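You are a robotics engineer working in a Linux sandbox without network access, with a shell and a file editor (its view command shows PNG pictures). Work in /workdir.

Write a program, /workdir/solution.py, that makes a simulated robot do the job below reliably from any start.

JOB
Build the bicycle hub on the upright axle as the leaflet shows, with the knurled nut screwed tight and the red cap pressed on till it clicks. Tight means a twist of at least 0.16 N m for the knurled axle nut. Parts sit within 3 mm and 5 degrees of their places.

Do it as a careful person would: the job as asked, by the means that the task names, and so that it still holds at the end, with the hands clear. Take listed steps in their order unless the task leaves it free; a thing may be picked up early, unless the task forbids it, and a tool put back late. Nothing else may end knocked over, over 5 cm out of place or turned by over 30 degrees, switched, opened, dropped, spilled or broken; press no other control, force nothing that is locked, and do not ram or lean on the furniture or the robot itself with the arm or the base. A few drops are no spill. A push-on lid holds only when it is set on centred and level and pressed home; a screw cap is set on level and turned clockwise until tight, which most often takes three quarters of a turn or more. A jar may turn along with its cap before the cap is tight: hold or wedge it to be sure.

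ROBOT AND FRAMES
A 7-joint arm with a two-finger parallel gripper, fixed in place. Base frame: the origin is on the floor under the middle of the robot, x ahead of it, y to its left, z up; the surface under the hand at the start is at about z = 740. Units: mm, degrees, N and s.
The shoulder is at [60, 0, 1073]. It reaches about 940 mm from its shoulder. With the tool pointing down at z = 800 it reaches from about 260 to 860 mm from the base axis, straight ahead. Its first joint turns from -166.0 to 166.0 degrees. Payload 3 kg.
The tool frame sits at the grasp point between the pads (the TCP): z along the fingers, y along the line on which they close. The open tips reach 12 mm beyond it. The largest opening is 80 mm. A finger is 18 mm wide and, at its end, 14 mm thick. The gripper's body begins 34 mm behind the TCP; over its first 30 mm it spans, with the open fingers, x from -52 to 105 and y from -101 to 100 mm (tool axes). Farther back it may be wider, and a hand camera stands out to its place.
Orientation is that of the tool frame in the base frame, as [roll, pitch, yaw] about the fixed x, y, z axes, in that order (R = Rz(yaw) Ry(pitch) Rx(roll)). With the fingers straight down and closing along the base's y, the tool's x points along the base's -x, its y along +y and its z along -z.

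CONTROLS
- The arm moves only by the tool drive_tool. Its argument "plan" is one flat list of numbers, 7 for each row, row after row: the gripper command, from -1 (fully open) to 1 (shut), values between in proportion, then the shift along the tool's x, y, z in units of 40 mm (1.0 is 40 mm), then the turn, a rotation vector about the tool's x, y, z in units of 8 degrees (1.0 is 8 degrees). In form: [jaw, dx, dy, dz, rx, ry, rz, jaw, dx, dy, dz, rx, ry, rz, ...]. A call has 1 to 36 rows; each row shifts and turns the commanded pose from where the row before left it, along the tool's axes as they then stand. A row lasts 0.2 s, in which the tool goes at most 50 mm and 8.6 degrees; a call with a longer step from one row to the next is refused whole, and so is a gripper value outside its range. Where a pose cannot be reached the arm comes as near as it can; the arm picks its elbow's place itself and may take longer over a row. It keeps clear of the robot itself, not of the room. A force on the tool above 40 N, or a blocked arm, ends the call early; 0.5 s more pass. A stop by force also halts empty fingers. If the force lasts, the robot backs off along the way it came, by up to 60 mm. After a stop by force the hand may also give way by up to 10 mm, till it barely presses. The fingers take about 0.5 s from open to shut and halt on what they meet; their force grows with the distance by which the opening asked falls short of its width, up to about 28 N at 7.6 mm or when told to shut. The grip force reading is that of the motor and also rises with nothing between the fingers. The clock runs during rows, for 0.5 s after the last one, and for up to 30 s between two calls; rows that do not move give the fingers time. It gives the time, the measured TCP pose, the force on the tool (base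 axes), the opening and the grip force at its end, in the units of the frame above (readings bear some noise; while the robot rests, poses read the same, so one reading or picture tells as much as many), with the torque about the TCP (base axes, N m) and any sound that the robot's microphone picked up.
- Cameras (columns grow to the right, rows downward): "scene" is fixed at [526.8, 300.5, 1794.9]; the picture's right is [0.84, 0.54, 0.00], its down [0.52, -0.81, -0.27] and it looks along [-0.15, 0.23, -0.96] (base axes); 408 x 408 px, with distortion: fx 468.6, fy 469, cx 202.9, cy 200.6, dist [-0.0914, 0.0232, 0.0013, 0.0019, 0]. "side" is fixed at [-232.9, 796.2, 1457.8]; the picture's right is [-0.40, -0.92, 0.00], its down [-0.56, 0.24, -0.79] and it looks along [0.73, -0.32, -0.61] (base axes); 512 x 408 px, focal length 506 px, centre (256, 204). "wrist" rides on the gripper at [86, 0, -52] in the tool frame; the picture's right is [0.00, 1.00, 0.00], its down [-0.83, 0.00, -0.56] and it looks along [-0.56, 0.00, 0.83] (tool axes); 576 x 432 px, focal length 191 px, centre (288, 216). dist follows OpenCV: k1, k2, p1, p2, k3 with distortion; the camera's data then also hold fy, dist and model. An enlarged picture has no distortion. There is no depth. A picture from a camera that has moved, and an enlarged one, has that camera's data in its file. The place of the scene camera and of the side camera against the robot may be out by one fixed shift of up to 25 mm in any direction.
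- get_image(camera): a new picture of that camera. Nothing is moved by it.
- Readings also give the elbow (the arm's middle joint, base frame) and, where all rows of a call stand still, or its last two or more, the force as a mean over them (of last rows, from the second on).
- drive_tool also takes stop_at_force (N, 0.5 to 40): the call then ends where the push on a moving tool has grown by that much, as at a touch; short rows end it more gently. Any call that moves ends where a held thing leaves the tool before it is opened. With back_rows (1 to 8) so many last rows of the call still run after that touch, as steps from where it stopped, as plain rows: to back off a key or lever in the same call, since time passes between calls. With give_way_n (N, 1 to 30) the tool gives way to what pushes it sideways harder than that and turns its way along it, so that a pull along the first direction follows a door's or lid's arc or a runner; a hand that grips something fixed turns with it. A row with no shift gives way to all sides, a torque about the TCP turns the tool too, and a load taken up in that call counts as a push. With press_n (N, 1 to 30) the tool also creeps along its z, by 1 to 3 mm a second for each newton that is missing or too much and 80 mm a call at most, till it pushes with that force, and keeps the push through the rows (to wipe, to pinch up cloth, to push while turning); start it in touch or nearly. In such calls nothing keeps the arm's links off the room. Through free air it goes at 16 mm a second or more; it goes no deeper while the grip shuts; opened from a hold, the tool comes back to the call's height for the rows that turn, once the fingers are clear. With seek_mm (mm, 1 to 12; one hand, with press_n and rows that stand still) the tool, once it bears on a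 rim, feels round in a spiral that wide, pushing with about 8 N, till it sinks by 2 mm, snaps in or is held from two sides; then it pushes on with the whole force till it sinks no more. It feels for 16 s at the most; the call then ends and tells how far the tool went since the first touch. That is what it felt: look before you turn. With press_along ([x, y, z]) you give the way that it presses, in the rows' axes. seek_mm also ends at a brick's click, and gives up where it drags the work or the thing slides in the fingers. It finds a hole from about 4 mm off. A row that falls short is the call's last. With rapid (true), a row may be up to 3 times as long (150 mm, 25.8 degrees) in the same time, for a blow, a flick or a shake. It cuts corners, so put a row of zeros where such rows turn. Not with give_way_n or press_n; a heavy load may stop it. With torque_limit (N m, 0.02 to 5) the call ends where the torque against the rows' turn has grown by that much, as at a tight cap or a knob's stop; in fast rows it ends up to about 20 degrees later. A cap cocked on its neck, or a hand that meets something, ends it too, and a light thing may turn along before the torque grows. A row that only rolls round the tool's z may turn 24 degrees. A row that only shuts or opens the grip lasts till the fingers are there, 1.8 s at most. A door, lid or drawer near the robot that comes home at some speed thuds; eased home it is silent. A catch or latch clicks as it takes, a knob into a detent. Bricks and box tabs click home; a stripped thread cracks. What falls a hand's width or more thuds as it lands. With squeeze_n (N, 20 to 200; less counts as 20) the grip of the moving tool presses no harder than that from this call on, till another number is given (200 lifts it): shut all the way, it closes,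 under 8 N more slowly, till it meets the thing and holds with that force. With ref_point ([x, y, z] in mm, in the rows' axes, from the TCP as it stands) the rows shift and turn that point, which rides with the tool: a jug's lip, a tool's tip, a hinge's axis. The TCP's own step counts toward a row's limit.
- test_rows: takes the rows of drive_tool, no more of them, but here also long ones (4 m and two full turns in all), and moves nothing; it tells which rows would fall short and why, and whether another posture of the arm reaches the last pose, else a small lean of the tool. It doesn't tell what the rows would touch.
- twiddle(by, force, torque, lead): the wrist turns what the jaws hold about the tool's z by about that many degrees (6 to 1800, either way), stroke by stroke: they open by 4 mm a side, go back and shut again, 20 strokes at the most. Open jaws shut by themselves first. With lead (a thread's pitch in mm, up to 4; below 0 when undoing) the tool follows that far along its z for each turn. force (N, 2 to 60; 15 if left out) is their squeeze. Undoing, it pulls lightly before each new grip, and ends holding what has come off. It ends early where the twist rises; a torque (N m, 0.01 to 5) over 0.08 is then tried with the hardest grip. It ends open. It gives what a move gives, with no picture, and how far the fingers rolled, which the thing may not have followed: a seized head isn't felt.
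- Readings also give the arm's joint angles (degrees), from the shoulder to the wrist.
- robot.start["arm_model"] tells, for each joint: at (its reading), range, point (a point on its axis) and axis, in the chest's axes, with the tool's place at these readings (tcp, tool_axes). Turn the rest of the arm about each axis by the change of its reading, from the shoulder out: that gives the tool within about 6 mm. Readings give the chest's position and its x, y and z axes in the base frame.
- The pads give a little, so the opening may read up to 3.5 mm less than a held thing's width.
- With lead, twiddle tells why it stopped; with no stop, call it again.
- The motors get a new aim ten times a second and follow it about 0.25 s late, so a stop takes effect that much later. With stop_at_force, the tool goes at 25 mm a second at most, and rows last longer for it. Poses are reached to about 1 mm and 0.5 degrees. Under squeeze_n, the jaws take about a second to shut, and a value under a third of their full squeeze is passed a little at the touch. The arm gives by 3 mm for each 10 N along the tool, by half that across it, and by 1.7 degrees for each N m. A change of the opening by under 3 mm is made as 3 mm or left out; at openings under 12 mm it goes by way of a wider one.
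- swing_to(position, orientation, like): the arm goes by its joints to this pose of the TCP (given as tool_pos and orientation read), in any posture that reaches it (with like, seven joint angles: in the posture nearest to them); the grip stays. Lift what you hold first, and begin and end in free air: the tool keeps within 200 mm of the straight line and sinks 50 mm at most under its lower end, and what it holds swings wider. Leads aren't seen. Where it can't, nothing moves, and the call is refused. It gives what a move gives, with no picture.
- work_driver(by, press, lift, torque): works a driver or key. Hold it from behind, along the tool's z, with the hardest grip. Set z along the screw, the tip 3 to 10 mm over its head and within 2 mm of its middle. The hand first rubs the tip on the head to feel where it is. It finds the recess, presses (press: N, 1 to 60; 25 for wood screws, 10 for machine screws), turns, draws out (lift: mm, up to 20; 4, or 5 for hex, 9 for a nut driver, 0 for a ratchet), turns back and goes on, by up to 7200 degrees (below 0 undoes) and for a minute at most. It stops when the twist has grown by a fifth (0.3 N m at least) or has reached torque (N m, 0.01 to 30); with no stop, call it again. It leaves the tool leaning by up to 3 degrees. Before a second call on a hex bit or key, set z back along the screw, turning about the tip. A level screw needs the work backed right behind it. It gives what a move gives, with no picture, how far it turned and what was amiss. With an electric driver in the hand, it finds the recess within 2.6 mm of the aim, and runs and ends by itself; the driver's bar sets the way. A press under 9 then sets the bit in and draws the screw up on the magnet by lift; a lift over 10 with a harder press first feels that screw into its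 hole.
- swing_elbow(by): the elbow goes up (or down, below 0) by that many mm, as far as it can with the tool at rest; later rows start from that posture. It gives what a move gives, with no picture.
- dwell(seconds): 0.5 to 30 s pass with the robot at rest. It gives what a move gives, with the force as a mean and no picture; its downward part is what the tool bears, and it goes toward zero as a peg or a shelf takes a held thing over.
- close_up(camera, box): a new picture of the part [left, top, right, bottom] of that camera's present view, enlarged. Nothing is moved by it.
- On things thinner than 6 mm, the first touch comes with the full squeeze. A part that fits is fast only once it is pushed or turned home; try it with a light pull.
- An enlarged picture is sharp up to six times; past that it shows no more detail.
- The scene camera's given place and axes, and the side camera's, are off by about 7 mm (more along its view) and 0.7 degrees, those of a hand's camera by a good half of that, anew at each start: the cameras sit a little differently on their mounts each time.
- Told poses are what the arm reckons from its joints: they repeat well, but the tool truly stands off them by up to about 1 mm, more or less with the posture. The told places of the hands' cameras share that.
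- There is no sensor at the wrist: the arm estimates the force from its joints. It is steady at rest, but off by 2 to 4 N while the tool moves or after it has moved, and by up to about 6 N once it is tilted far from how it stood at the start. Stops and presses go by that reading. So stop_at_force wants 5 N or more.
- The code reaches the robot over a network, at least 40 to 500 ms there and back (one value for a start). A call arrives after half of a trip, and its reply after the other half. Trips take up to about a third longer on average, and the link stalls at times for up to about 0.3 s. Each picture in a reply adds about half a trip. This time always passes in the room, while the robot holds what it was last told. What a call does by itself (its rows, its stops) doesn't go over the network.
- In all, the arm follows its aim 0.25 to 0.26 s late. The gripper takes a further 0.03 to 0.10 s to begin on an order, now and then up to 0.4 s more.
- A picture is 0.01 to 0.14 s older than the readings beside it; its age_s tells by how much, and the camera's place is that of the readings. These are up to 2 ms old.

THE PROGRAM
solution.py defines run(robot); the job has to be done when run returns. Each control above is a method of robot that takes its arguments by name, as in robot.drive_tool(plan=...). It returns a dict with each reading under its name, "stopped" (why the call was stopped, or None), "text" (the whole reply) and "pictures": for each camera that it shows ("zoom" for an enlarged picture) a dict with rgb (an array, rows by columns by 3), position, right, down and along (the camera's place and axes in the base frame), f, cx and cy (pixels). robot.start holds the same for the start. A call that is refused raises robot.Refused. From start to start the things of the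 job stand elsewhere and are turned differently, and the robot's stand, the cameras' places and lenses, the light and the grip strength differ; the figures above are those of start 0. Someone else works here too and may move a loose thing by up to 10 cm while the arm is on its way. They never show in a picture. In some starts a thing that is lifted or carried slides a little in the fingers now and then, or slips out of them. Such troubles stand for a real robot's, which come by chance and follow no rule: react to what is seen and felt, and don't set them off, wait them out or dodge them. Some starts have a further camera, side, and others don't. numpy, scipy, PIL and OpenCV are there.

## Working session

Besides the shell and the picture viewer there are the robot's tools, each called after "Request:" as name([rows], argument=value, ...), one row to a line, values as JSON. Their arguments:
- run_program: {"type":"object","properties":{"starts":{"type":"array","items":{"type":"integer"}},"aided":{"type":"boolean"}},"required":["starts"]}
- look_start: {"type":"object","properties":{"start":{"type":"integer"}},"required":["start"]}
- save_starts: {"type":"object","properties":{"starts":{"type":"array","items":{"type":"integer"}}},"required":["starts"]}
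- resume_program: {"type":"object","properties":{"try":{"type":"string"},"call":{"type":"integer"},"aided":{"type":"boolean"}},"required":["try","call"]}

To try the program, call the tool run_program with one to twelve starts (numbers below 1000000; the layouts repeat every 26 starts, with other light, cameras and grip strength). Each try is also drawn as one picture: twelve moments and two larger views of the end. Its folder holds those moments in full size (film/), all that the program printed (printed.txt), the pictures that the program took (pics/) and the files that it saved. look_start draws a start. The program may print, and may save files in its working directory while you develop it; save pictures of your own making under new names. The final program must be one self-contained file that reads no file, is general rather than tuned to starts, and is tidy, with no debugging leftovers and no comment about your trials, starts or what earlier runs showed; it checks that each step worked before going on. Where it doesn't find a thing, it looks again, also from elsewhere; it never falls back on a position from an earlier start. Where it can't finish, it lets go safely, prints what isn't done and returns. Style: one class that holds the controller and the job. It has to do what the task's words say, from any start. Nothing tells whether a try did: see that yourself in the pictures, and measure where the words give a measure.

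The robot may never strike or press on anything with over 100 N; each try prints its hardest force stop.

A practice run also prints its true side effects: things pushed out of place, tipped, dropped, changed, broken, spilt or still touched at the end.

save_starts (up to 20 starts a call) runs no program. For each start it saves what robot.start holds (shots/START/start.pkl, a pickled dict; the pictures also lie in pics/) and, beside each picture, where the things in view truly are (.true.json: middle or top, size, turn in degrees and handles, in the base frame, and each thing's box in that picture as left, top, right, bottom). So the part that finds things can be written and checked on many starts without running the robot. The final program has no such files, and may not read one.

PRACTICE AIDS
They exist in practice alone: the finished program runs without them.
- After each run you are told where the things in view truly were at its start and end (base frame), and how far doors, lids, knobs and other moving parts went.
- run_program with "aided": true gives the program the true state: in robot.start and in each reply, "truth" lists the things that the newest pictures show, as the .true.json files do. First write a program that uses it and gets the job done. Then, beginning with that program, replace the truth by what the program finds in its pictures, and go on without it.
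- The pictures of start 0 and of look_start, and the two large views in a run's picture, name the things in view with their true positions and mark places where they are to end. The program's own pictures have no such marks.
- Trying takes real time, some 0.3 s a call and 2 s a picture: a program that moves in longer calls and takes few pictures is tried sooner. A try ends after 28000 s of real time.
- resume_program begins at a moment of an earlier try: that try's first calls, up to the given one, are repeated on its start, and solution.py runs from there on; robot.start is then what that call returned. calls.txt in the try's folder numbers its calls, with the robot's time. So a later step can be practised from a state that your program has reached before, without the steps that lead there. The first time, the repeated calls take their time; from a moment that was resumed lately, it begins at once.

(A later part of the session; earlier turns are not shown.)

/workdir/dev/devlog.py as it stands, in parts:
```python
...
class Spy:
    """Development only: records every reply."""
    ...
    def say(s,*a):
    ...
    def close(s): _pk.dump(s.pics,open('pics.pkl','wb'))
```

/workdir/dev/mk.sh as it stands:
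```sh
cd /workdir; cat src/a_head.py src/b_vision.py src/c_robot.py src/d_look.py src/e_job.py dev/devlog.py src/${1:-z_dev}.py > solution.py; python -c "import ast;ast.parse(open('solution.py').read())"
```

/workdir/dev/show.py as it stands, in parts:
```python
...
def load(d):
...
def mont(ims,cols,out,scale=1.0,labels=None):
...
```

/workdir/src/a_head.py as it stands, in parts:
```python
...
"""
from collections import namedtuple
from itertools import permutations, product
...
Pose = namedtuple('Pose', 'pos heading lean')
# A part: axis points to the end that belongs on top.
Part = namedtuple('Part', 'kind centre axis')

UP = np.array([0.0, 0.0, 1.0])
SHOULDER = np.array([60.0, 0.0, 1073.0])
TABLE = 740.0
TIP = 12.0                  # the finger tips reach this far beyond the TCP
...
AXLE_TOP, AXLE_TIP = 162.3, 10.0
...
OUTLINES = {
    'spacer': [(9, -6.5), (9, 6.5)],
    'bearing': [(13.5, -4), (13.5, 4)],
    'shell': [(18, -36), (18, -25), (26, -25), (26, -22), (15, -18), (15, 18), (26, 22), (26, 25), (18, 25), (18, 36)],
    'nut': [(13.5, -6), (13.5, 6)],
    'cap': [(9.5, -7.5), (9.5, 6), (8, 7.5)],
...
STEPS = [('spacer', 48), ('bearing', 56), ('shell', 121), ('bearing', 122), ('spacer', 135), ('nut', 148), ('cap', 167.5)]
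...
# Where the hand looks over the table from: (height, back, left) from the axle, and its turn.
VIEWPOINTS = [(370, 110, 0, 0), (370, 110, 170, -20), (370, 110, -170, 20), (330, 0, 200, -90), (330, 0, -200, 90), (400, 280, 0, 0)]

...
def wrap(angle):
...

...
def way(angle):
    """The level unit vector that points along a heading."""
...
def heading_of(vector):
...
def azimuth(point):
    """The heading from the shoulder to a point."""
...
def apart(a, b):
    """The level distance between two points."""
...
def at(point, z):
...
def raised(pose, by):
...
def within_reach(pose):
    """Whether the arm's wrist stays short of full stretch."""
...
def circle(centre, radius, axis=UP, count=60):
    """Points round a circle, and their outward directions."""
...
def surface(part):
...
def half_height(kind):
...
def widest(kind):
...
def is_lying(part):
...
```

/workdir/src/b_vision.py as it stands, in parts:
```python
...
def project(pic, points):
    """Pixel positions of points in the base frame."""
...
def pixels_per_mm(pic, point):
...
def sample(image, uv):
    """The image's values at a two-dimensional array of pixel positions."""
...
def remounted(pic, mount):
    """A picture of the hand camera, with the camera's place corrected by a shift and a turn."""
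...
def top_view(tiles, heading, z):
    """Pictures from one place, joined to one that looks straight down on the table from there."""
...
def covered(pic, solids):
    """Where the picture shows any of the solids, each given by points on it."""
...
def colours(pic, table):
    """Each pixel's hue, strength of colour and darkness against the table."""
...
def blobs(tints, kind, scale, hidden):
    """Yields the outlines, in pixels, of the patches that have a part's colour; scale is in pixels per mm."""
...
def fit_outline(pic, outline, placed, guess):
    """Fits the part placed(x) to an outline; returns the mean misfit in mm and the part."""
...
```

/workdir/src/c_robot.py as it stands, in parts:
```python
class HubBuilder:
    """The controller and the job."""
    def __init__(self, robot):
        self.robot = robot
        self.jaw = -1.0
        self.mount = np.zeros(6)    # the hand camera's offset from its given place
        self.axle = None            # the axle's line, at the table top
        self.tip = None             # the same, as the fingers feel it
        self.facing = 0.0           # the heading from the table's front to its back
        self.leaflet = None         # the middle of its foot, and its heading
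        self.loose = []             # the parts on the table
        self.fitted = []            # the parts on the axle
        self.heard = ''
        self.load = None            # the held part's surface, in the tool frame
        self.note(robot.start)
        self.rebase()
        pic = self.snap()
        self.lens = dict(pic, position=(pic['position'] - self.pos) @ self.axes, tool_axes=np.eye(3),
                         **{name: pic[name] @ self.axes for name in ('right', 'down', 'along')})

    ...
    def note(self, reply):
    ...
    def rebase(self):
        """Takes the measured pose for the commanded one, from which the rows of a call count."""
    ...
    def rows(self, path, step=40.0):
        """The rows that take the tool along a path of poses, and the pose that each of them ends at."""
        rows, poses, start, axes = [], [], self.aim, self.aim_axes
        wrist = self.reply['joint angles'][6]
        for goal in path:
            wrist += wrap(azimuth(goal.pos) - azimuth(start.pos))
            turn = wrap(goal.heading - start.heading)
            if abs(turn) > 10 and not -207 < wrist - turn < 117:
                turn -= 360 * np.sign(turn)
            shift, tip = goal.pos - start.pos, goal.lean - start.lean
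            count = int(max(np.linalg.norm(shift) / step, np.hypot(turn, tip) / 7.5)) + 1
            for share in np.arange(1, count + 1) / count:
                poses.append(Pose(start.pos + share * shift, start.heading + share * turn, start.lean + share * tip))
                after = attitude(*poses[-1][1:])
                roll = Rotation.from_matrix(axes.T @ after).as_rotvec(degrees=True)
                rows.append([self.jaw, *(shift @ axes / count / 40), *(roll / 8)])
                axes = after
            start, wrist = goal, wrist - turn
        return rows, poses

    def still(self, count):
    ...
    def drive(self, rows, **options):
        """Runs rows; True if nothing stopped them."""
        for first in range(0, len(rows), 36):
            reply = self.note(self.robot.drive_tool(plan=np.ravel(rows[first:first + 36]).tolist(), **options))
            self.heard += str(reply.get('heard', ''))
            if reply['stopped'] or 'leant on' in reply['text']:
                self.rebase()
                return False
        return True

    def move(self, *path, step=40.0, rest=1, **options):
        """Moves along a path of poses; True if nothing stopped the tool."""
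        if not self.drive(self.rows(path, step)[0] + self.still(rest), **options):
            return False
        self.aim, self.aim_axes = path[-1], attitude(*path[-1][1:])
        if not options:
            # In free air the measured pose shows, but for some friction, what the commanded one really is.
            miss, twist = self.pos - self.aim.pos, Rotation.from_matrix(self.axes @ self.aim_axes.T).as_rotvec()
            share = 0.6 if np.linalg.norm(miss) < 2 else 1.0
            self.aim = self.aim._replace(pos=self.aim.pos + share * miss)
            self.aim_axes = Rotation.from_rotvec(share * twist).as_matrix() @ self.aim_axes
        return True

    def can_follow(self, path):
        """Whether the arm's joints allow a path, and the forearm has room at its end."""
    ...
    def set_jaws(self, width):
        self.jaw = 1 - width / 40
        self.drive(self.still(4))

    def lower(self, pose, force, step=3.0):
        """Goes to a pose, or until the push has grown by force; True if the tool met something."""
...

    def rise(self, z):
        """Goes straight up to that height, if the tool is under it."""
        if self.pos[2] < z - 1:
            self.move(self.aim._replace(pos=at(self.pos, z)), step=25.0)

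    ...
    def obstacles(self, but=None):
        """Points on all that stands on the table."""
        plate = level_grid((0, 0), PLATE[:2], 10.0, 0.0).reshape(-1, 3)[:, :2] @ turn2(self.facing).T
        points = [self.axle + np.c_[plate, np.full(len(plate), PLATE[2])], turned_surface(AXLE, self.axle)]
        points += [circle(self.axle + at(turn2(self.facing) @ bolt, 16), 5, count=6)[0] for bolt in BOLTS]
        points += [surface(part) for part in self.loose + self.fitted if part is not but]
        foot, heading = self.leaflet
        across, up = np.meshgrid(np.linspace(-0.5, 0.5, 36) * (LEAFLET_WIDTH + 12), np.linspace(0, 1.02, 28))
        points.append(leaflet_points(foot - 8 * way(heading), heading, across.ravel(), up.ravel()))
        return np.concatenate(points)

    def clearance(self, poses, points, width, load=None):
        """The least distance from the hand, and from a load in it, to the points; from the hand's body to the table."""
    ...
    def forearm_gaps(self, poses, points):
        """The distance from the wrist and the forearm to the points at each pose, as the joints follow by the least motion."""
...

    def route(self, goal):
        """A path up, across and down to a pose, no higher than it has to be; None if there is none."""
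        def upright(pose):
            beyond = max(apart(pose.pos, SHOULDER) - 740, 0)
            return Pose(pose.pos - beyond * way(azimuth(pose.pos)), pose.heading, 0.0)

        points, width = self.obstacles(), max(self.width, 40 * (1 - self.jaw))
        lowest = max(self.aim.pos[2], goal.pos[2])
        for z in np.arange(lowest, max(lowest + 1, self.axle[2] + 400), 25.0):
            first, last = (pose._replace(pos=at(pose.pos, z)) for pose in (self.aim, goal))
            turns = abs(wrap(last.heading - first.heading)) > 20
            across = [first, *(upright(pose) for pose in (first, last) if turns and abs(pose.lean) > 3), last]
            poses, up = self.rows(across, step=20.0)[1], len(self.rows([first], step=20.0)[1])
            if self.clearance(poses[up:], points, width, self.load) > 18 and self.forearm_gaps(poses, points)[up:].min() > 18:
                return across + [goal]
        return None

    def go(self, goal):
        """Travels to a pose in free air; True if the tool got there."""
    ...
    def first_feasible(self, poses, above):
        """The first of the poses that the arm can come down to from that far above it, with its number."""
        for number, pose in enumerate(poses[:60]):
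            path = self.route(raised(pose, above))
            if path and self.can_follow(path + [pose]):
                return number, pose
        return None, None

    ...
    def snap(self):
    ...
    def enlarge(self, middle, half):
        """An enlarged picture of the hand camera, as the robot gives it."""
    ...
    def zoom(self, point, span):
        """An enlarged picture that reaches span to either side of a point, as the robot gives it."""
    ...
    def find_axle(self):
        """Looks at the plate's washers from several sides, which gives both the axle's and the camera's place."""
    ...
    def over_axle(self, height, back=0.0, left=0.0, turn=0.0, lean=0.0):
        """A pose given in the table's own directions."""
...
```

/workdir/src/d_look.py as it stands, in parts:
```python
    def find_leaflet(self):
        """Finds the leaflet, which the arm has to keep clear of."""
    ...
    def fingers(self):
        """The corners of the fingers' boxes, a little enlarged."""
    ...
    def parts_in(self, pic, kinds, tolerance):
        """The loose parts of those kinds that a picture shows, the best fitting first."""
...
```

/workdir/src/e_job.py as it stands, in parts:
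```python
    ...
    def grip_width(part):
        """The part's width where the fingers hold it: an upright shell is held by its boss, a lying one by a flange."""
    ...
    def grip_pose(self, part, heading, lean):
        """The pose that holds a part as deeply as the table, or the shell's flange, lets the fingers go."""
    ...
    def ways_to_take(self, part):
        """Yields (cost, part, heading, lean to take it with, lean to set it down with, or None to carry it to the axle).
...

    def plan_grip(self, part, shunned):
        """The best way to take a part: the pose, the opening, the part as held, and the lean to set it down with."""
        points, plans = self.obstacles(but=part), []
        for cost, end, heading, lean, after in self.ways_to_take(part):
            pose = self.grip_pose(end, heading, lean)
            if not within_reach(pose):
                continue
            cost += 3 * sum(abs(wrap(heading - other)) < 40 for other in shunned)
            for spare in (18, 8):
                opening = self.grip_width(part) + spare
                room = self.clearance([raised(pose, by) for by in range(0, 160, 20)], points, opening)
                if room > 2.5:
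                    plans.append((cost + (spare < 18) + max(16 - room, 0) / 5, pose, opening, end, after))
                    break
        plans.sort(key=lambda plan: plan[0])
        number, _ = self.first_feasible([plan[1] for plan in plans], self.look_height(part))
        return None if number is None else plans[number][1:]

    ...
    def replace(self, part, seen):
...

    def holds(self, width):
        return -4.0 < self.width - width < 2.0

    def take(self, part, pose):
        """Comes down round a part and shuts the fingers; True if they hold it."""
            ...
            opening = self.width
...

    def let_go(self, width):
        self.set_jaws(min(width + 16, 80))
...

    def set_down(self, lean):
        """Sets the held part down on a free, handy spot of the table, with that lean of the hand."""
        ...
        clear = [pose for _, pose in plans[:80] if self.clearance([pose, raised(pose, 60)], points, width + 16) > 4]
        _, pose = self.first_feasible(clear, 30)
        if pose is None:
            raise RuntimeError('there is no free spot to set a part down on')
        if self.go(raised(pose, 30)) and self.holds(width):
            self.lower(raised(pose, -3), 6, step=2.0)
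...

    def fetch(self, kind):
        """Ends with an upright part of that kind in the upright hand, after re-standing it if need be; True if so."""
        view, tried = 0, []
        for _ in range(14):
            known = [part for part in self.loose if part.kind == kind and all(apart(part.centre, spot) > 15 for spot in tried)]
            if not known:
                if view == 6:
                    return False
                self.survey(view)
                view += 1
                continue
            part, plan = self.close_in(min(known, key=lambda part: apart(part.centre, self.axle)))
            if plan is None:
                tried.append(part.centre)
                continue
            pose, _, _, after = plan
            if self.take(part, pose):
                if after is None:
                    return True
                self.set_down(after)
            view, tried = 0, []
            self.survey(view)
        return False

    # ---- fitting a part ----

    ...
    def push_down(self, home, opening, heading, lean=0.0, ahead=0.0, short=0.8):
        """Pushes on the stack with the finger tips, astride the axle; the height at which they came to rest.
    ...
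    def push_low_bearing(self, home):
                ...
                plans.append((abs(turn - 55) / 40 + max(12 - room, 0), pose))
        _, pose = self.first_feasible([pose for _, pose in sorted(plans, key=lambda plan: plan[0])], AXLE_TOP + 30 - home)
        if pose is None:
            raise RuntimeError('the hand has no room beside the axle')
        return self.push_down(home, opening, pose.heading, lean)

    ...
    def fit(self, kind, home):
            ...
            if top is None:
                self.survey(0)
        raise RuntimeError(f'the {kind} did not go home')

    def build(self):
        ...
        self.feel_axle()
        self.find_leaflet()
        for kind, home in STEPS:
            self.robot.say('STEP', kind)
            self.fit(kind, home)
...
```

```bash
cd /workdir && cat >> src/d_look.py <<'E'

    def forget(self, part, within=12.0):
        self.loose = [other for other in self.loose if other.kind != part.kind or apart(other.centre, part.centre) > within]

    def remember(self, parts):
        for part in parts:
            self.forget(part)
        self.loose += parts

    def survey(self):
        """Looks over the table, from one viewpoint after another until all the parts still to be fitted are seen."""
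        wanted, self.loose = Counter(kind for kind, _ in STEPS[len(self.fitted):]), self.loose[:]
        seen = []
        self.set_jaws(80)
        for viewpoint in VIEWPOINTS:
            self.go(self.over_axle(*viewpoint))
            tiles = [remounted(self.enlarge(np.array([u, v]), 100), self.mount) for u in (96, 288, 480) for v in (72, 216)]
            pic = top_view(tiles, self.aim.heading, self.axle[2])
            if self.colour is None:
                self.colour = np.median(pic['rgb'], (0, 1))
            self.loose = seen
            self.remember(self.parts_in(pic, wanted, 0.12))
            seen = self.loose
            if not wanted - Counter(part.kind for part in self.loose):
                return

    def inspect(self, part):
        """The part as it looks from close by, or None. Whatever else is under the hand is noted, too."""
        self.remember([other for other in self.parts_in(self.snap(), OUTLINES, 0.08) if apart(other.centre, self.pos) < 170])
        pic = remounted(self.zoom(part.centre, 30 + widest(part.kind) + half_height(part.kind)), self.mount)
        self.forget(part)
        for seen in self.parts_in(pic, [part.kind], 0.1):
            if apart(seen.centre, part.centre) < 12:
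                if seen.kind == 'cap':
                    seen = turned_by_its_hole(pic, seen)
                self.remember([seen])
                return seen
        return None

    def top_on_axle(self, kind, home):
        """The height of the top of such a part on the axle, at its seat or over it; None if none is seen there."""
        def placed(x):
            return Part(kind, self.axle + (x[0] - half_height(kind)) * UP, UP)

        self.set_jaws(80)
        for turn in (0, 50, -50):
            self.go(Pose(self.axle + 215 * UP - 60 * way(self.facing + turn), self.facing + turn, 0.0))
            middle = self.axle + ((home + AXLE_TOP) / 2 - half_height(kind)) * UP
            pic = remounted(self.zoom(middle, 90), self.mount)
            outlines = blobs(colours(pic, self.colour), kind, pixels_per_mm(pic, middle), covered(pic, self.fingers()))
            fits = [fit_outline(pic, outline, placed, [home]) for outline in outlines]
            tops = [(misfit, part.centre[2] + half_height(kind) - self.axle[2]) for misfit, part in fits]
            self.robot.say('tops', kind, home, np.round(sorted(tops)[:3], 2).tolist())
            tops = [(misfit, top) for misfit, top in tops if misfit < 1.2 and home - 6 < top < AXLE_TOP + 2 * half_height(kind) + 3]
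            if tops:
                return min(tops)[1]
        return None
E
cat >> src/b_vision.py <<'E'


def turned_by_its_hole(pic, cap):
    return cap
E
python - <<'E'
s=open('src/d_look.py').read()
s=s.replace('''        wanted, self.loose = Counter(kind for kind, _ in STEPS[len(self.fitted):]), self.loose[:]
        seen = []
''','''        wanted, self.loose = Counter(kind for kind, _ in STEPS[len(self.fitted):]), []
''').replace('''            self.loose = seen
''','').replace('''            seen = self.loose
''','').replace('''        self.set_jaws(80)
        for viewpoint in VIEWPOINTS:''','''        for viewpoint in VIEWPOINTS:''').replace('''            self.go(self.over_axle(*viewpoint))
''','''            self.rise(self.axle[2] + 200)
            self.go(self.over_axle(*viewpoint))
            self.set_jaws(80)
''').replace("def forget(self, part, within=12.0):","def forget(self, part):").replace("> within]","> 12]")
open('src/d_look.py','w').write(s)

s=open('src/a_head.py').read()
s=s.replace("import namedtuple","import Counter, namedtuple").replace("(330, 0, 200, -90), (330, 0, -200, 90)","(330, 60, 200, -70), (330, 60, -200, 70)")
s=s.replace('''Part = namedtuple('Part', 'kind centre axis')
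''','''Part = namedtuple('Part', 'kind centre axis')
# A way to take a part: after is the lean to set it down with, or None if it goes straight to the axle.
Grip = namedtuple('Grip', 'part pose opening after')
''')
open('src/a_head.py','w').write(s)

s=open('src/c_robot.py').read()
s=s.replace("for part in self.loose + self.fitted if part is not but]","for part in self.loose + self.fitted if but is None or apart(part.centre, but.centre) > 1]")
s=s.replace("""        self.loose = []             #""","""        self.colour = None          # the table's, in the hand camera
        self.loose = []             #""")
s=s.replace("""        self.jaw = 1 - width / 40
        self.drive(self.still(4))""","""        self.jaw = 1 - width / 40
        if abs(self.width - width) > 1:
            self.drive(self.still(4))""")
open('src/c_robot.py','w').write(s)

s=open('src/e_job.py').read()
a=s.index("    def plan_grip"); b=s.index("    def holds")
s=s[:a]+'''    def grips(self, part, shunned):
        """The ways to take a part for which the hand has room, the best first; those like a shunned pose come late."""
        points, plans = self.obstacles(but=part), []
        for cost, end, heading, lean, after in self.ways_to_take(part):
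            pose = self.grip_pose(end, heading, lean)
            if not within_reach(pose):
                continue
            cost += 3 * sum(apart(pose.pos, other.pos) < 25 and abs(wrap(heading - other.heading)) < 40 for other in shunned)
            for spare in (18, 8):
                opening = self.grip_width(part) + spare
                room = self.clearance([raised(pose, by) for by in range(0, 160, 20)], points, opening)
                if room > 2.5:
                    plans.append((cost + (spare < 18) + max(16 - room, 0) / 5, Grip(end, pose, opening, after)))
                    break
        return [grip for _, grip in sorted(plans, key=lambda plan: plan[0])]

    def plan_grip(self, kind, shunned):
        """The best grip on a known part of that kind, or None. Parts near the axle go first, while there is room."""
        def rank(part):
            return sum(apart(part.centre, pose.pos) < 25 for pose in shunned) // 2, apart(part.centre, self.axle)

        for part in sorted((part for part in self.loose if part.kind == kind), key=rank):
            grips = self.grips(part, shunned)
            number = self.first_feasible([grip.pose for grip in grips], self.look_height(part))
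            if number is not None:
                return grips[number]
        return None

    @staticmethod
    def look_height(part):
        """How far over its grip the hand looks at a part: so that the fingers stay above the tallest loose one."""
        return 50.0 if part.kind == 'shell' and not is_lying(part) else 85.0

    def corrected(self, grip, seen):
        """The grip, moved to where its part is now seen; None if the part stands otherwise, or if there is no room."""
        agreement = seen.axis @ grip.part.axis
        if seen.kind != 'cap' and agreement < 0:
            seen, agreement = seen._replace(axis=-seen.axis), -agreement
        turn = wrap(heading_of(seen.axis) - heading_of(grip.part.axis)) if is_lying(seen) else 0.0
        pose = self.grip_pose(seen, grip.pose.heading + turn, grip.pose.lean)
        if agreement > 0.97 and self.clearance([pose], self.obstacles(but=seen), grip.opening) > 1.5 and self.can_follow([pose]):
            return grip._replace(part=seen, pose=pose)
        return None

'''+s[b:]
a=s.index("    def take"); b=s.index("    def let_go")
s=s[:a]+'''    def take(self, grip):
        """Comes down round a part and shuts the fingers; True if they hold it."""
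        part, pose, opening, _ = grip
        self.forget(part)
        self.move(raised(pose, self.look_height(part) - 5))
        blocked = self.lower(raised(pose, 12), 8, step=5.0) or self.lower(pose, 8, step=2.0)
        if not blocked or self.pos[2] < pose.pos[2] + 2:
            self.set_jaws(0)
            if self.holds(self.grip_width(part)):
                self.load = (surface(part) - self.pos) @ self.axes
                return True
            self.set_jaws(opening)
        self.rise(pose.pos[2] + self.look_height(part))
        return False

'''+s[b:]
a=s.index("    def fetch"); b=s.index("    # ---- fitting")
s=s[:a]+'''    def fetch(self, kind):
        """Ends with an upright part of that kind in the upright hand, after re-standing it if need be; True if so."""
        shunned = []
        for _ in range(24):
            grip = self.plan_grip(kind, shunned)
            if grip is None:
                self.survey()
                grip = self.plan_grip(kind, shunned)
                if grip is None:
                    return False
            self.robot.say('grip', kind, grip.part.centre.round(), grip.part.axis.round(2), round(wrap(grip.pose.heading - azimuth(grip.pose.pos))), grip.pose.lean, grip.after)
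            self.set_jaws(grip.opening)
            seen = self.inspect(grip.part) if self.go(raised(grip.pose, self.look_height(grip.part))) else None
            final = seen and self.corrected(grip, seen)
            if final and self.take(final):
                if final.after is None:
                    return True
                self.set_down(final.after)
                self.survey()
            elif final or not seen or abs(seen.axis @ grip.part.axis) > 0.97:
                shunned.append(grip.pose)
        return False

'''+s[b:]
s=s.replace('''        _, pose = self.first_feasible(clear, 30)
        if pose is None:
            raise RuntimeError('there is no free spot to set a part down on')
''','''        number = self.first_feasible(clear, 30)
        if number is None:
            raise RuntimeError('there is no free spot to set a part down on')
        pose = clear[number]
''').replace('''        _, pose = self.first_feasible([pose for _, pose in sorted(plans, key=lambda plan: plan[0])], AXLE_TOP + 30 - home)
        if pose is None:
            raise RuntimeError('the hand has no room beside the axle')
        return self.push_down(home, opening, pose.heading, lean)''','''        poses = [pose for _, pose in sorted(plans, key=lambda plan: plan[0])]
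        number = self.first_feasible(poses, AXLE_TOP + 30 - home)
        if number is None:
            raise RuntimeError('the hand has no room beside the axle')
        return self.push_down(home, opening, poses[number].heading, lean)''').replace("self.survey(0)","self.survey()")
s=s.replace("""        self.find_leaflet()
""","""        self.find_leaflet()
        self.survey()
""")
open('src/e_job.py','w').write(s)
s=open('src/c_robot.py').read()
s=s.replace('''"""The first of the poses that the arm can come down to from that far above it, with its number."""''','''"""The number of the first of the poses that the arm can come down to from that far above it, or None."""''').replace('''                return number, pose
        return None, None''','''                return number
        return None''')
open('src/c_robot.py','w').write(s)
E
cat > src/z_tip.py <<'E'


def run(robot):
    spy = Spy(robot); spy.owner = b = HubBuilder.__new__(HubBuilder)
    try:
        b.__init__(spy); b.find_axle(); b.find_leaflet(); b.survey()
        def tip(kind, axis=None):
            part = min((p for p in b.loose if p.kind == kind), key=lambda p: apart(p.centre, SHOULDER))
            for _ in range(3):
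                fake = part._replace(axis=-part.axis if axis is None else axis)
                grips = [g for g in b.grips(fake, []) if g.after not in (None, g.pose.lean)]
                n = b.first_feasible([g.pose for g in grips], b.look_height(part))
                if n is None: return print('no tip', kind)
                g = grips[n]; b.set_jaws(g.opening); b.go(raised(g.pose, b.look_height(part)))
                seen = b.inspect(part)
                if seen is None: return print('not seen', kind)
                part = seen
                g = b.corrected(g, seen._replace(axis=-seen.axis))
                if g: break
            spy.say('TIP', kind, g and (g.pose.lean, g.after))
            if g and b.take(g): b.set_down(g.after)
            else: print('no take', kind)
            b.survey()
        for kind in ('cap', 'cap', 'spacer', 'nut', 'shell', 'bearing'):
            tip(kind)
        for part in list(b.loose):
            for turn, lean in ((0, 0), (90, 0), (45, 22), (150, -45)):
                if part.kind == 'cap' or (is_lying(part) and lean == 0):
                    pose = b.grip_pose(part, azimuth(part.centre) + turn, lean)
                    b.go(raised(pose, 85)); b.inspect(part)
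    except RuntimeError as e: print('FAILED', e)
    finally: spy.close()
E
sh dev/mk.sh z_tip
```

```text
(no output)
```

Request:
run_program(starts=[11,12], aided=true)

```text
start 11: the program crashed; ended at 277 s after 179 calls; force stops 0; side effects: none; picture: runs/017_start11/film.png
truly, at the start (base frame, mm): axle spacer middle [525.0, 314.0, 746.0], turned -58.0 degrees; sealed bearing middle [357.0, 422.0, 744.0], turned -65.0 degrees; hub shell middle [331.0, 702.0, 776.0], turned -61.0 degrees; sealed bearing middle [548.0, 449.0, 744.0], turned 99.0 degrees; axle spacer middle [345.0, 483.0, 746.0], turned 29.0 degrees; knurled axle nut middle [537.0, 571.0, 746.0], turned 26.0 degrees; axle end cap middle [624.0, 451.0, 747.0], turned 62.0 degrees
truly, at the end (base frame, mm): axle spacer middle [485.0, 302.0, 750.0], turned -56.0 degrees; sealed bearing middle [586.0, 346.0, 744.0], turned -140.0 degrees; hub shell middle [345.0, 609.0, 767.0], turned 67.0 degrees; sealed bearing middle [548.0, 449.0, 744.0], turned 99.0 degrees; axle spacer middle [345.0, 483.0, 746.0], turned 29.0 degrees; knurled axle nut middle [223.0, 572.0, 754.0], turned 29.0 degrees; axle end cap middle [573.0, 212.0, 749.0], turned 114.0 degrees
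no take cap
Traceback (most recent call last):
  File "solution.py", line 1161, in run
    tip(kind)
    ~~~^^^^^^
  File "solution.py", line 1159, in tip
    b.survey()
    ~~~~~~~~^^
  File "solution.py", line 766, in survey
    self.go(self.over_axle(*viewpoint))
    ~~~~~~~^^^^^^^^^^^^^^^^^^^^^^^^^^^^
  File "solution.py", line 623, in go
    self.move(goal)
    ~~~~~~~~~^^^^^^
  File "solution.py", line 510, in move
    if not self.drive(self.rows(path, step)[0] + self.still(rest), **options):
           ~~~~~~~~~~^^^^^^^^^^^^^^^^^^^^^^^^^^^^^^^^^^^^^^^^^^^^^^^^^^^^^^^^
  File "solution.py", line 501, in drive
    reply = self.note(self.robot.drive_tool(plan=np.ravel(rows[first:first + 36]).tolist(), **options))
                      ~~~~~~~~~~~~~~~~~~~~~^^^^^^^^^^^^^^^^^^^^^^^^^^^^^^^^^^^^^^^^^^^^^^^^^^^^^^^^^^^
  File "solution.py", line 1118, in fn
    r=getattr(s._r,name)(**k); s.n+=1
Refused: row 1 steps farther than a row can; nothing moved

start 12: the program crashed; ended at 192 s after 112 calls; force stops 0; side effects: none; picture: runs/017_start12/film.png
truly, at the start (base frame, mm): axle spacer middle [573.0, 389.0, 746.0], turned 96.0 degrees; sealed bearing middle [320.0, 506.0, 744.0], turned 0.0 degrees; hub shell middle [374.0, 571.0, 776.0], turned -146.0 degrees; sealed bearing middle [812.0, 446.0, 744.0], turned 175.0 degrees; axle spacer middle [358.0, 635.0, 746.0], turned -139.0 degrees; knurled axle nut middle [376.0, 381.0, 746.0], turned 39.0 degrees; axle end cap middle [637.0, 479.0, 747.0], turned 74.0 degrees
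truly, at the end (base frame, mm): axle spacer middle [479.0, 315.0, 750.0], turned -55.0 degrees; sealed bearing middle [320.0, 506.0, 744.0], turned 0.0 degrees; hub shell middle [374.0, 571.0, 776.0], turned -146.0 degrees; sealed bearing middle [812.0, 446.0, 744.0], turned 175.0 degrees; axle spacer middle [358.0, 635.0, 746.0], turned -139.0 degrees; knurled axle nut middle [247.0, 562.0, 754.0], turned 163.0 degrees; axle end cap middle [573.0, 218.0, 750.0], turned -23.0 degrees
no take cap
Traceback (most recent call last):
  File "solution.py", line 1161, in run
    tip(kind)
    ~~~^^^^^^
  File "solution.py", line 1159, in tip
    b.survey()
    ~~~~~~~~^^
  File "solution.py", line 766, in survey
    self.go(self.over_axle(*viewpoint))
    ~~~~~~~^^^^^^^^^^^^^^^^^^^^^^^^^^^^
  File "solution.py", line 623, in go
    self.move(goal)
    ~~~~~~~~~^^^^^^
  File "solution.py", line 510, in move
    if not self.drive(self.rows(path, step)[0] + self.still(rest), **options):
           ~~~~~~~~~~^^^^^^^^^^^^^^^^^^^^^^^^^^^^^^^^^^^^^^^^^^^^^^^^^^^^^^^^
  File "solution.py", line 501, in drive
    reply = self.note(self.robot.drive_tool(plan=np.ravel(rows[first:first + 36]).tolist(), **options))
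                      ~~~~~~~~~~~~~~~~~~~~~^^^^^^^^^^^^^^^^^^^^^^^^^^^^^^^^^^^^^^^^^^^^^^^^^^^^^^^^^^^
  File "solution.py", line 1118, in fn
    r=getattr(s._r,name)(**k); s.n+=1
Refused: row 1 steps farther than a row can; nothing moved
```

```bash
cd /workdir && grep -n "TIP" -A14 runs/017_start12/trace.txt | sed -n 1,60p | cut -c1-230; echo ...; grep -v "close_up\|seen" runs/017_start12/trace.txt | tail -8 | cut -c1-330;  grep -v "close_up\|seen" runs/017_start11/trace.txt | tail -6 | cut -c1-330
```

```text
40:    # TIP cap (22, -48)
41-29 take<tip 2  t 41.3 [636.5, 479.1, 834.7] [180, 22, -103] F [1, 0, 2] w 36.8 q [29, 47, 12, 91, 13, 27, -53]  
42-30 lower<take<tip 16 [8] t 45.2 [637.0, 479.1, 767.0] [180, 22, -103] F [1, -1, 2] w 36.8 q [30, 55, 11, 87, 15, 23, -55]  
43-31 lower<take<tip 9 [8] t 47.7 [637.1, 479.3, 754.6] [180, 22, -103] F [1, 0, 3] w 36.8 q [30, 57, 11, 86, 14, 22, -55]  
44-32 set_jaws<take<tip 4  t 49.4 [637.0, 479.6, 754.7] [180, 22, -103] F [1, 0, 2] w 18.1 q [29, 57, 12, 86, 15, 22, -56]  
45-      truth axle end cap [637.0, 479.0, 748.0] yaw 74.0 tilt 0
46-33 can_follow<first_feasible<set_down test_rows every row is in reach
47-34 go<set_down<tip 13  t 53.0 [572.0, 220.2, 783.9] [180, -48, -112] F [-3, 1, 1] w 18.1 q [47, 51, -18, 90, -13, 81, -31]  
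48-      truth axle end cap [570.0, 214.0, 782.0] yaw 59.0 tilt 70
49-35 lower<set_down<tip 19 [6] t 57.3 [572.1, 219.9, 754.8] [180, -48, -112] F [-3, 1, 2] w 18.1 q [46, 55, -18, 88, -13, 79, -30] stopped in row 18: the force on the tool changed by as much as was asked 
50-      truth axle end cap [570.0, 214.0, 753.0] yaw 59.0 tilt 70
51-36 set_jaws<let_go<set_down 4  t 59.0 [572.1, 219.9, 754.8] [180, -48, -112] F [-3, 1, 2] w 34.1 q [46, 55, -18, 88, -13, 79, -30]  
52-      truth axle end cap [573.0, 218.0, 750.0] yaw -23.0 tilt 90
53-37 rise<set_down<tip 4  t 60.6 [571.8, 220.2, 824.3] [180, -48, -112] F [-3, 1, 1] w 34.1 q [47, 46, -18, 91, -14, 84, -32]  
54-38 rise<survey<tip 6  t 62.5 [572.5, 219.9, 940.6] [180, -48, -112] F [-1, 0, 2] w 34.1 q [48, 36, -19, 91, -17, 94, -34]  
--
93:    # TIP cap None
94-61 rise<survey<tip 5  t 105.4 [571.5, 217.5, 939.6] [-180, 22, 68] F [0, 2, 1] w 37.1 q [144, -60, -98, 106, -63, 97, -184]  
95-62 go<survey<tip 36  t 113.4 [374.7, 417.9, 1108.5] [-180, 0, -135] F [0, 0, 1] w 37.1 q [116, -12, -59, 119, -11, 67, 17]  
96-63 go<survey<tip 2  t 114.5 [375.2, 417.5, 1108.7] [-180, 0, -135] F [0, 0, 1] w 37.1 q [116, -12, -60, 119, -11, 67, 16]  
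97-64 set_jaws<survey<tip 4  t 116.2 [375.2, 417.5, 1108.7] [-180, 0, -135] F [0, 0, 1] w 80.0 q [116, -12, -60, 119, -11, 67, 16]  
98-65 survey<tip close_up 
99-66 survey<tip close_up 
100-67 survey<tip close_up 
101-68 survey<tip close_up 
102-69 survey<tip close_up 
103-70 survey<tip close_up 
104-    # seen spacer [572.5 389.8 746.3] [0. 0. 1.] 0.14
105-    # seen bearing [320.5 506.6 743.8] [0. 0. 1.] 0.17
106-    # seen bearing [812.  447.1 743.8] [0. 0. 1.] 0.17
107-    # seen nut [376.4 381.3 745.8] [0. 0. 1.] 0.18
--
119:    # TIP spacer (22, -48)
120-77 take<tip 2  t 128.1 [572.3, 389.0, 834.7] [-180, 22, -143] F [1, 1, 2] w 36.5 q [72, 38, -31, 116, 60, 15, -43]  
121-78 lower<take<tip 16 [8] t 132.1 [572.1, 389.2, 767.4] [-180, 22, -142] F [-1, 0, 2] w 36.5 q [64, 46, -22, 110, 69, 10, -53]  
122-79 lower<take<tip 9 [8] t 134.6 [572.1, 389.5, 755.1] [-180, 22, -142] F [0, 1, 1] w 36.5 q [63, 47, -20, 109, 71, 10, -54]  
123-80 set_jaws<take<tip 4  t 136.3 [572.2, 389.5, 755.1] [180, 22, -143] F [0, 1, 1] w 17.9 q [63, 47, -20, 109, 70, 10, -54]  
124-      truth axle spacer [572.0, 390.0, 747.0] yaw 96.0 tilt 0
125-81 can_follow<first_feasible<set_down test_rows every row is in reach
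126-82 go<set_down<tip 13  t 139.9 [488.6, 304.2, 785.3] [180, -48, -144] F [-1, 2, 2] w 17.9 q [64, 59, -38, 85, 26, 97, -18]  
127-      truth axle spacer [482.0, 300.0, 782.0] yaw 114.0 tilt 70
128-83 lower<set_down<tip 19 [6] t 144.1 [489.2, 304.7, 754.8] [180, -48, -144] F [-2, 2, 3] w 17.9 q [63, 62, -36, 83, 26, 95, -17] stopped in row 17: the force on the tool changed by as much as was asked 
129-      truth axle spacer [483.0, 300.0, 752.0] yaw 114.0 tilt 70
130-84 set_jaws<let_go<set_down 4  t 145.6 [489.1, 304.8, 754.8] [180, -48, -144] F [-2, 2, 3] w 33.9 q [63, 62, -36, 83, 26, 95, -17]  
131-      truth axle spacer [483.0, 309.0, 749.0] yaw 125.0 tilt 90
132-85 rise<set_down<tip 4  t 147.1 [489.5, 304.9, 824.5] [180, -48, -144] F [-2, 0, 2] w 33.9 q [64, 54, -38, 86, 23, 99, -17]  
133-      truth axle spacer [479.0, 315.0, 750.0] yaw -55.0 tilt 90
--
162:    # TIP nut (22, -48)
163-101 take<tip 2  t 166.3 [375.4, 380.3, 834.8] [180, 22, -129] F [2, 0, 1] w 45.0 q [62, 19, 0, 140, 80, -5, -69]  
164-102 lower<take<tip 16 [8] t 170.2 [375.8, 380.7, 766.9] [-180, 22, -130] F [2, 1, 3] w 45.0 q [74, 32, -13, 128, 121, 2, -107]  
165-103 lower<take<tip 9 [8] t 172.7 [375.8, 380.6, 755.0] [-180, 22, -130] F [1, -1, 2] w 45.0 q [75, 35, -15, 127, 124, 3, -109]  
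166-104 set_jaws<take<tip 4  t 174.4 [375.9, 381.3, 754.8] [-180, 22, -130] F [1, 0, 2] w 27.2 q [75, 35, -14, 127, 124, 3, -108]  
167-105 can_follow<first_feasible<set_down test_rows every row is in reach
168-106 go<set_down<tip 20  t 179.8 [219.4, 573.5, 787.5] [-180, -48, -106] F [-2, 1, 2] w 27.2 q [86, 68, -21, 56, 16, 107, -8]  
169-      truth knurled axle nut [217.0, 566.0, 784.0] yaw 44.0 tilt 70
170-107 lower<set_down<tip 19 [6] t 184.2 [219.1, 574.1, 758.5] [-180, -48, -106] F [-2, 0, 3] w 27.2 q [85, 71, -20, 54, 16, 106, -7] stopped in row 18: the force on the tool changed by as much as was asked 
171-      truth knurled axle nut [217.0, 566.0, 755.0] yaw 44.0 tilt 70
172-108 set_jaws<let_go<set_down 4  t 185.9 [219.1, 574.2, 758.5] [-180, -48, -106] F [-3, 0, 3] w 43.2 q [85, 71, -20, 54, 16, 106, -7]  
173-      truth knurled axle nut [225.0, 569.0, 754.0] yaw 163.0 tilt 90
...
107 lower<set_down<tip 19 [6] t 184.2 [219.1, 574.1, 758.5] [-180, -48, -106] F [-2, 0, 3] w 27.2 q [85, 71, -20, 54, 16, 106, -7] stopped in row 18: the force on the tool changed by as much as was asked 
      truth knurled axle nut [217.0, 566.0, 755.0] yaw 44.0 tilt 70
108 set_jaws<let_go<set_down 4  t 185.9 [219.1, 574.2, 758.5] [-180, -48, -106] F [-3, 0, 3] w 43.2 q [85, 71, -20, 54, 16, 106, -7]  
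      truth knurled axle nut [225.0, 569.0, 754.0] yaw 163.0 tilt 90
109 rise<set_down<tip 4  t 187.4 [219.3, 574.1, 828.6] [-180, -48, -106] F [-2, 2, 2] w 43.2 q [86, 63, -20, 59, 14, 109, -7]  
      truth knurled axle nut [247.0, 562.0, 754.0] yaw 163.0 tilt 90
110 rise<survey<tip 6  t 189.3 [218.9, 574.5, 940.1] [-180, -48, -106] F [-2, 1, 2] w 43.2 q [87, 55, -22, 57, 13, 119, -8]  
111 go<survey<tip 20  t 191.3 [219.8, 571.8, 1074.7] [180, -48, -105] F [-3, 1, 2] w 43.2 q [79, 61, -18, 23, 13, 144, -4]  ['out of reach, approached as far as the arm can: row 5 (row 5: the arm is stretched; short by 35.0 mm and 0.0 degrees)']
      truth sealed bearing [597.0, 342.0, 754.0] yaw -114.0 tilt 70
175 set_jaws<let_go<set_down 4  t 271.5 [607.4, 340.6, 757.7] [-180, -48, 167] F [0, 0, -1] w 42.6 q [28, 73, -9, 50, 34, 100, 28]  
      truth sealed bearing [586.0, 346.0, 744.0] yaw -140.0 tilt 0
176 rise<set_down<tip 4  t 273.0 [607.4, 340.5, 827.8] [180, -48, 167] F [0, -1, 0] w 42.6 q [28, 63, -9, 57, 34, 102, 29]  
177 rise<survey<tip 6  t 274.8 [607.2, 340.2, 939.6] [180, -48, 167] F [1, -1, -1] w 42.6 q [27, 54, -8, 57, 33, 110, 33]  
178 go<survey<tip 22  t 276.7 [607.6, 341.0, 1089.6] [-180, -48, 166] F [0, -1, -1] w 42.6 q [22, 59, -3, 28, 36, 131, 48]  ['out of reach, approached as far as the arm can: row 5 (row 5: the arm is stretched; short by 20.0 mm and 0.0 degrees)']
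```

```bash
cd /workdir && python - <<'E'
s=open('src/c_robot.py').read()
s=s.replace("""            if reply['stopped'] or 'leant on' in reply['text']:""","""            if reply['stopped'] or 'leant on' in reply['text'] or 'out of reach' in reply['text']:""")
s=s.replace("""            share = 0.6 if np.linalg.norm(miss) < 2 else 1.0
            self.aim = self.aim._replace(pos=self.aim.pos + share * miss)
            self.aim_axes = Rotation.from_rotvec(share * twist).as_matrix() @ self.aim_axes
""","""            self.aim = self.aim._replace(pos=self.aim.pos + 0.6 * miss)
            self.aim_axes = Rotation.from_rotvec(0.6 * twist).as_matrix() @ self.aim_axes
            if np.linalg.norm(miss) > 2 or np.linalg.norm(twist) > 0.02:
                self.rebase()
""")
s=s.replace("np.hypot(turn, tip) / 7.5","np.hypot(turn, tip) / 7")
a=s.index("    def route"); b=s.index("    def go(")
s=s[:a]+'''    def route(self, goal):
        """A path up, across and down to a pose, over all loose parts but no higher than need be; None if there is none."""
        def upright(pose):
            beyond = max(apart(pose.pos, SHOULDER) - 740, 0)
            return Pose(pose.pos - beyond * way(azimuth(pose.pos)), pose.heading, 0.0)

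        points, width = self.obstacles(), max(self.width, 40 * (1 - self.jaw))
        hang = TIP if self.load is None else max(self.load[:, 2].max(), TIP)
        for z in self.axle[2] + hang + np.arange(82, 400, 25):
            first, last = (pose._replace(pos=at(pose.pos, max(z, pose.pos[2]))) for pose in (self.aim, goal))
            far = abs(wrap(last.heading - first.heading)) > 20 or abs(last.pos[2] - first.pos[2]) > 100
            across = [first, *(upright(pose) for pose in (first, last) if far and abs(pose.lean) > 3), last]
            poses, up = self.rows(across, step=20.0)[1], len(self.rows([first], step=20.0)[1])
            if self.clearance(poses[up:], points, width, self.load) > 18 and self.forearm_gaps(poses, points)[up:].min() > 18:
                return across + [goal]
        return None

'''+s[b:]
s=s.replace('''    def rise(self, z):''','''    def lift_elbow(self):
        """Undoes the drift of the arm's posture."""
        self.note(self.robot.swing_elbow(by=300))
        self.rebase()

    def rise(self, z):''')
open('src/c_robot.py','w').write(s)
s=open('src/d_look.py').read()
s=s.replace("""            self.rise(self.axle[2] + 200)
            self.go(self.over_axle(*viewpoint))
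""","""            self.go(self.over_axle(*viewpoint))
            self.lift_elbow()
""")
open('src/d_look.py','w').write(s)
E
grep "seen.*\[[-0-9. ]*0\. *\] [0-9.]*$\|truth.*tilt 90" runs/017_start1[12]/trace.txt | grep -v "\[0. 0. 1.\]" | cut -c14- | sed 's/trace.txt: *//' | head -50
python - <<'E'
import sys; sys.path.insert(0,'/workdir/dev')
from show import *
ims=[]
for d in ('017_start11','017_start12'):
    ims+=[p['rgb'][66:-66,138:-138] for p in load(d) if 'inspect' in p['who'] and p['kind']=='zoom'][:5]
mont(ims,5,'/workdir/dev/a.png',0.9)
E
```

```text
t11/truth axle end cap [573.0, 212.0, 749.0] yaw 114.0 tilt 90
t11/# seen cap [572.2 213.6 749.1] [0.92 0.4  0.  ] 0.28
t11/# seen cap [571.8 213.5 749.1] [0.9  0.43 0.  ] 0.3
t11/# seen cap [573.1 212.3 749.1] [0.91 0.42 0.  ] 0.17
t11/# seen cap [571.6 211.8 749.1] [-0.91 -0.41  0.  ] 0.09
t11/# seen cap [573.  212.4 749.1] [0.91 0.42 0.  ] 0.17
t11/# seen cap [573.1 212.5 749.1] [0.91 0.41 0.  ] 0.11
t11/# seen cap [573.5 212.3 749.1] [0.91 0.42 0.  ] 0.17
t11/# seen cap [572.  211.6 749.1] [-0.91 -0.41  0.  ] 0.09
t11/# seen cap [572.4 213.5 749.1] [0.91 0.41 0.  ] 0.27
t11/# seen nut [538.3 565.3 753.1] [-0.89  0.45  0.  ] 1.6
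t11/# seen cap [572.6 212.6 749.1] [0.93 0.37 0.  ] 0.17
t11/truth axle spacer [485.0, 302.0, 750.0] yaw -56.0 tilt 90
t11/# seen cap [572.4 213.4 749.1] [0.91 0.41 0.  ] 0.29
t11/# seen spacer [485.1 303.5 748.6] [0.82 0.58 0.  ] 0.29
t11/# seen cap [571.9 213.7 749.1] [0.93 0.38 0.  ] 0.32
t11/# seen spacer [484.9 303.4 748.6] [0.85 0.53 0.  ] 0.35
t11/truth knurled axle nut [223.0, 572.0, 754.0] yaw 29.0 tilt 90
t11/# seen nut [222.6 573.6 753.1] [ 0.47 -0.88  0.  ] 0.22
t11/# seen cap [571.3 212.6 749.1] [-0.91 -0.4   0.  ] 0.26
t11/# seen spacer [485.  303.2 748.6] [-0.82 -0.57  0.  ] 0.28
t11/truth hub shell [345.0, 609.0, 767.0] yaw 67.0 tilt 90
t11/# seen nut [222.6 573.8 753.1] [ 0.46 -0.89  0.  ] 0.18
t11/# seen cap [571.4 212.7 749.1] [-0.92 -0.4   0.  ] 0.29
t11/# seen spacer [485.1 303.2 748.6] [0.81 0.59 0.  ] 0.3
t11/# seen shell [345.  611.4 765.6] [-0.92  0.4   0.  ] 0.78
t11/# seen nut [222.6 574.5 753.1] [ 0.49 -0.87  0.  ] 0.37
t12/truth axle end cap [573.0, 218.0, 750.0] yaw -23.0 tilt 90
t12/# seen cap [572.8 218.3 749.3] [-0.38 -0.92  0.  ] 0.34
t12/# seen cap [572.6 219.  749.3] [0.33 0.94 0.  ] 0.16
t12/# seen cap [572.7 218.8 749.3] [0.38 0.93 0.  ] 0.12
t12/# seen cap [572.3 217.3 749.3] [-0.38 -0.92  0.  ] 0.17
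t12/# seen cap [572.3 217.2 749.3] [-0.37 -0.93  0.  ] 0.08
t12/# seen cap [572.7 218.5 749.3] [0.37 0.93 0.  ] 0.18
t12/# seen cap [572.7 218.6 749.3] [0.37 0.93 0.  ] 0.12
t12/# seen cap [572.9 219.1 749.3] [0.39 0.92 0.  ] 0.31
t12/truth axle spacer [483.0, 309.0, 749.0] yaw 125.0 tilt 90
t12/truth axle spacer [479.0, 315.0, 750.0] yaw -55.0 tilt 90
t12/# seen spacer [479.  315.3 748.8] [-0.8 -0.6  0. ] 0.24
t12/# seen cap [573.  219.1 749.3] [0.37 0.93 0.  ] 0.36
t12/# seen spacer [479.3 314.9 748.8] [-0.87 -0.5   0.  ] 0.32
t12/truth knurled axle nut [225.0, 569.0, 754.0] yaw 163.0 tilt 90
t12/truth knurled axle nut [247.0, 562.0, 754.0] yaw 163.0 tilt 90
```

View /workdir/dev/a.png

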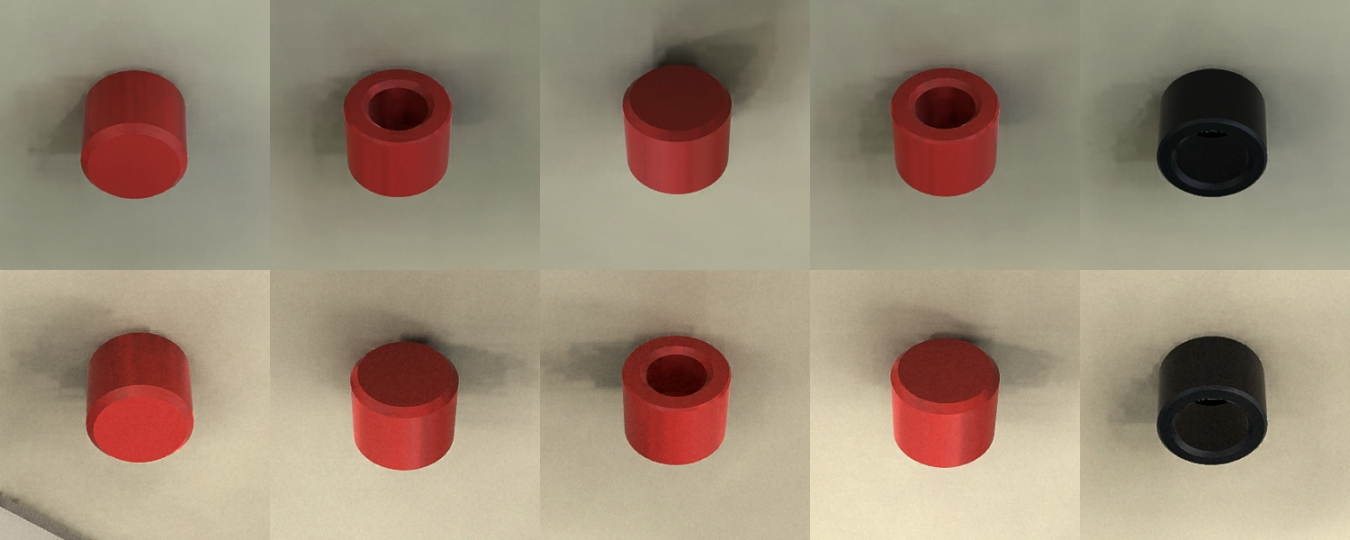

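```bash
cd /workdir && python - <<'E'
s=open('src/b_vision.py').read()
a=s.index("def turned_by_its_hole")
s=s[:a]+'''def turned_by_its_hole(pic, cap, expected):
    """The cap with its axis toward the closed end. Where no end is in plain view, that is the end expected."""
    sight = pic['position'] - cap.centre
    slant = cap.axis @ sight / np.linalg.norm(sight)
    if abs(slant) < 0.35:
        return cap._replace(axis=cap.axis if cap.axis @ expected >= 0 else -cap.axis)
    axis = cap.axis * np.sign(slant)
    end, red = cap.centre + half_height('cap') * axis, np.log(pic['rgb'][..., 0].astype(np.float32) + 5)
    middle, rim = (np.median(sample(red, project(pic, circle(end, radius, axis)[0])[None])) for radius in (3, 7))
    LOG.append((round(slant, 2), round(float(rim - middle), 2)))
    return cap._replace(axis=-axis if rim - middle > 0.12 else axis)
LOG = []
'''
open('src/b_vision.py','w').write(s)
s=open('src/d_look.py').read()
s=s.replace("seen = turned_by_its_hole(pic, seen)","seen = turned_by_its_hole(pic, seen, part.axis)\n                    self.robot.say('hole', LOG[-1:], seen.axis.round(2)); LOG.clear()")
open('src/d_look.py','w').write(s)
s=open('src/z_tip.py').read()
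s=s.replace("for kind in ('cap', 'cap', 'spacer', 'nut', 'shell', 'bearing'):","for kind in ('cap', 'cap', 'spacer', 'nut', 'shell'):")
s=s.replace("""    except RuntimeError""","""        for kind in ('cap', 'shell', 'nut', 'spacer'):
            if kind == 'spacer': b.loose = [p for p in b.loose if p.kind != kind or is_lying(p)]
            spy.say('FETCH', kind)
            ok = b.fetch(kind); print(kind, ok)
            if ok: b.set_down(0.0)
            b.survey()
    except RuntimeError""").replace("if part.kind == 'cap' or (is_lying(part) and lean == 0):","if part.kind == 'cap':")
open('src/z_tip.py','w').write(s)
E
sh dev/mk.sh z_tip
```

```text
(no output)
```

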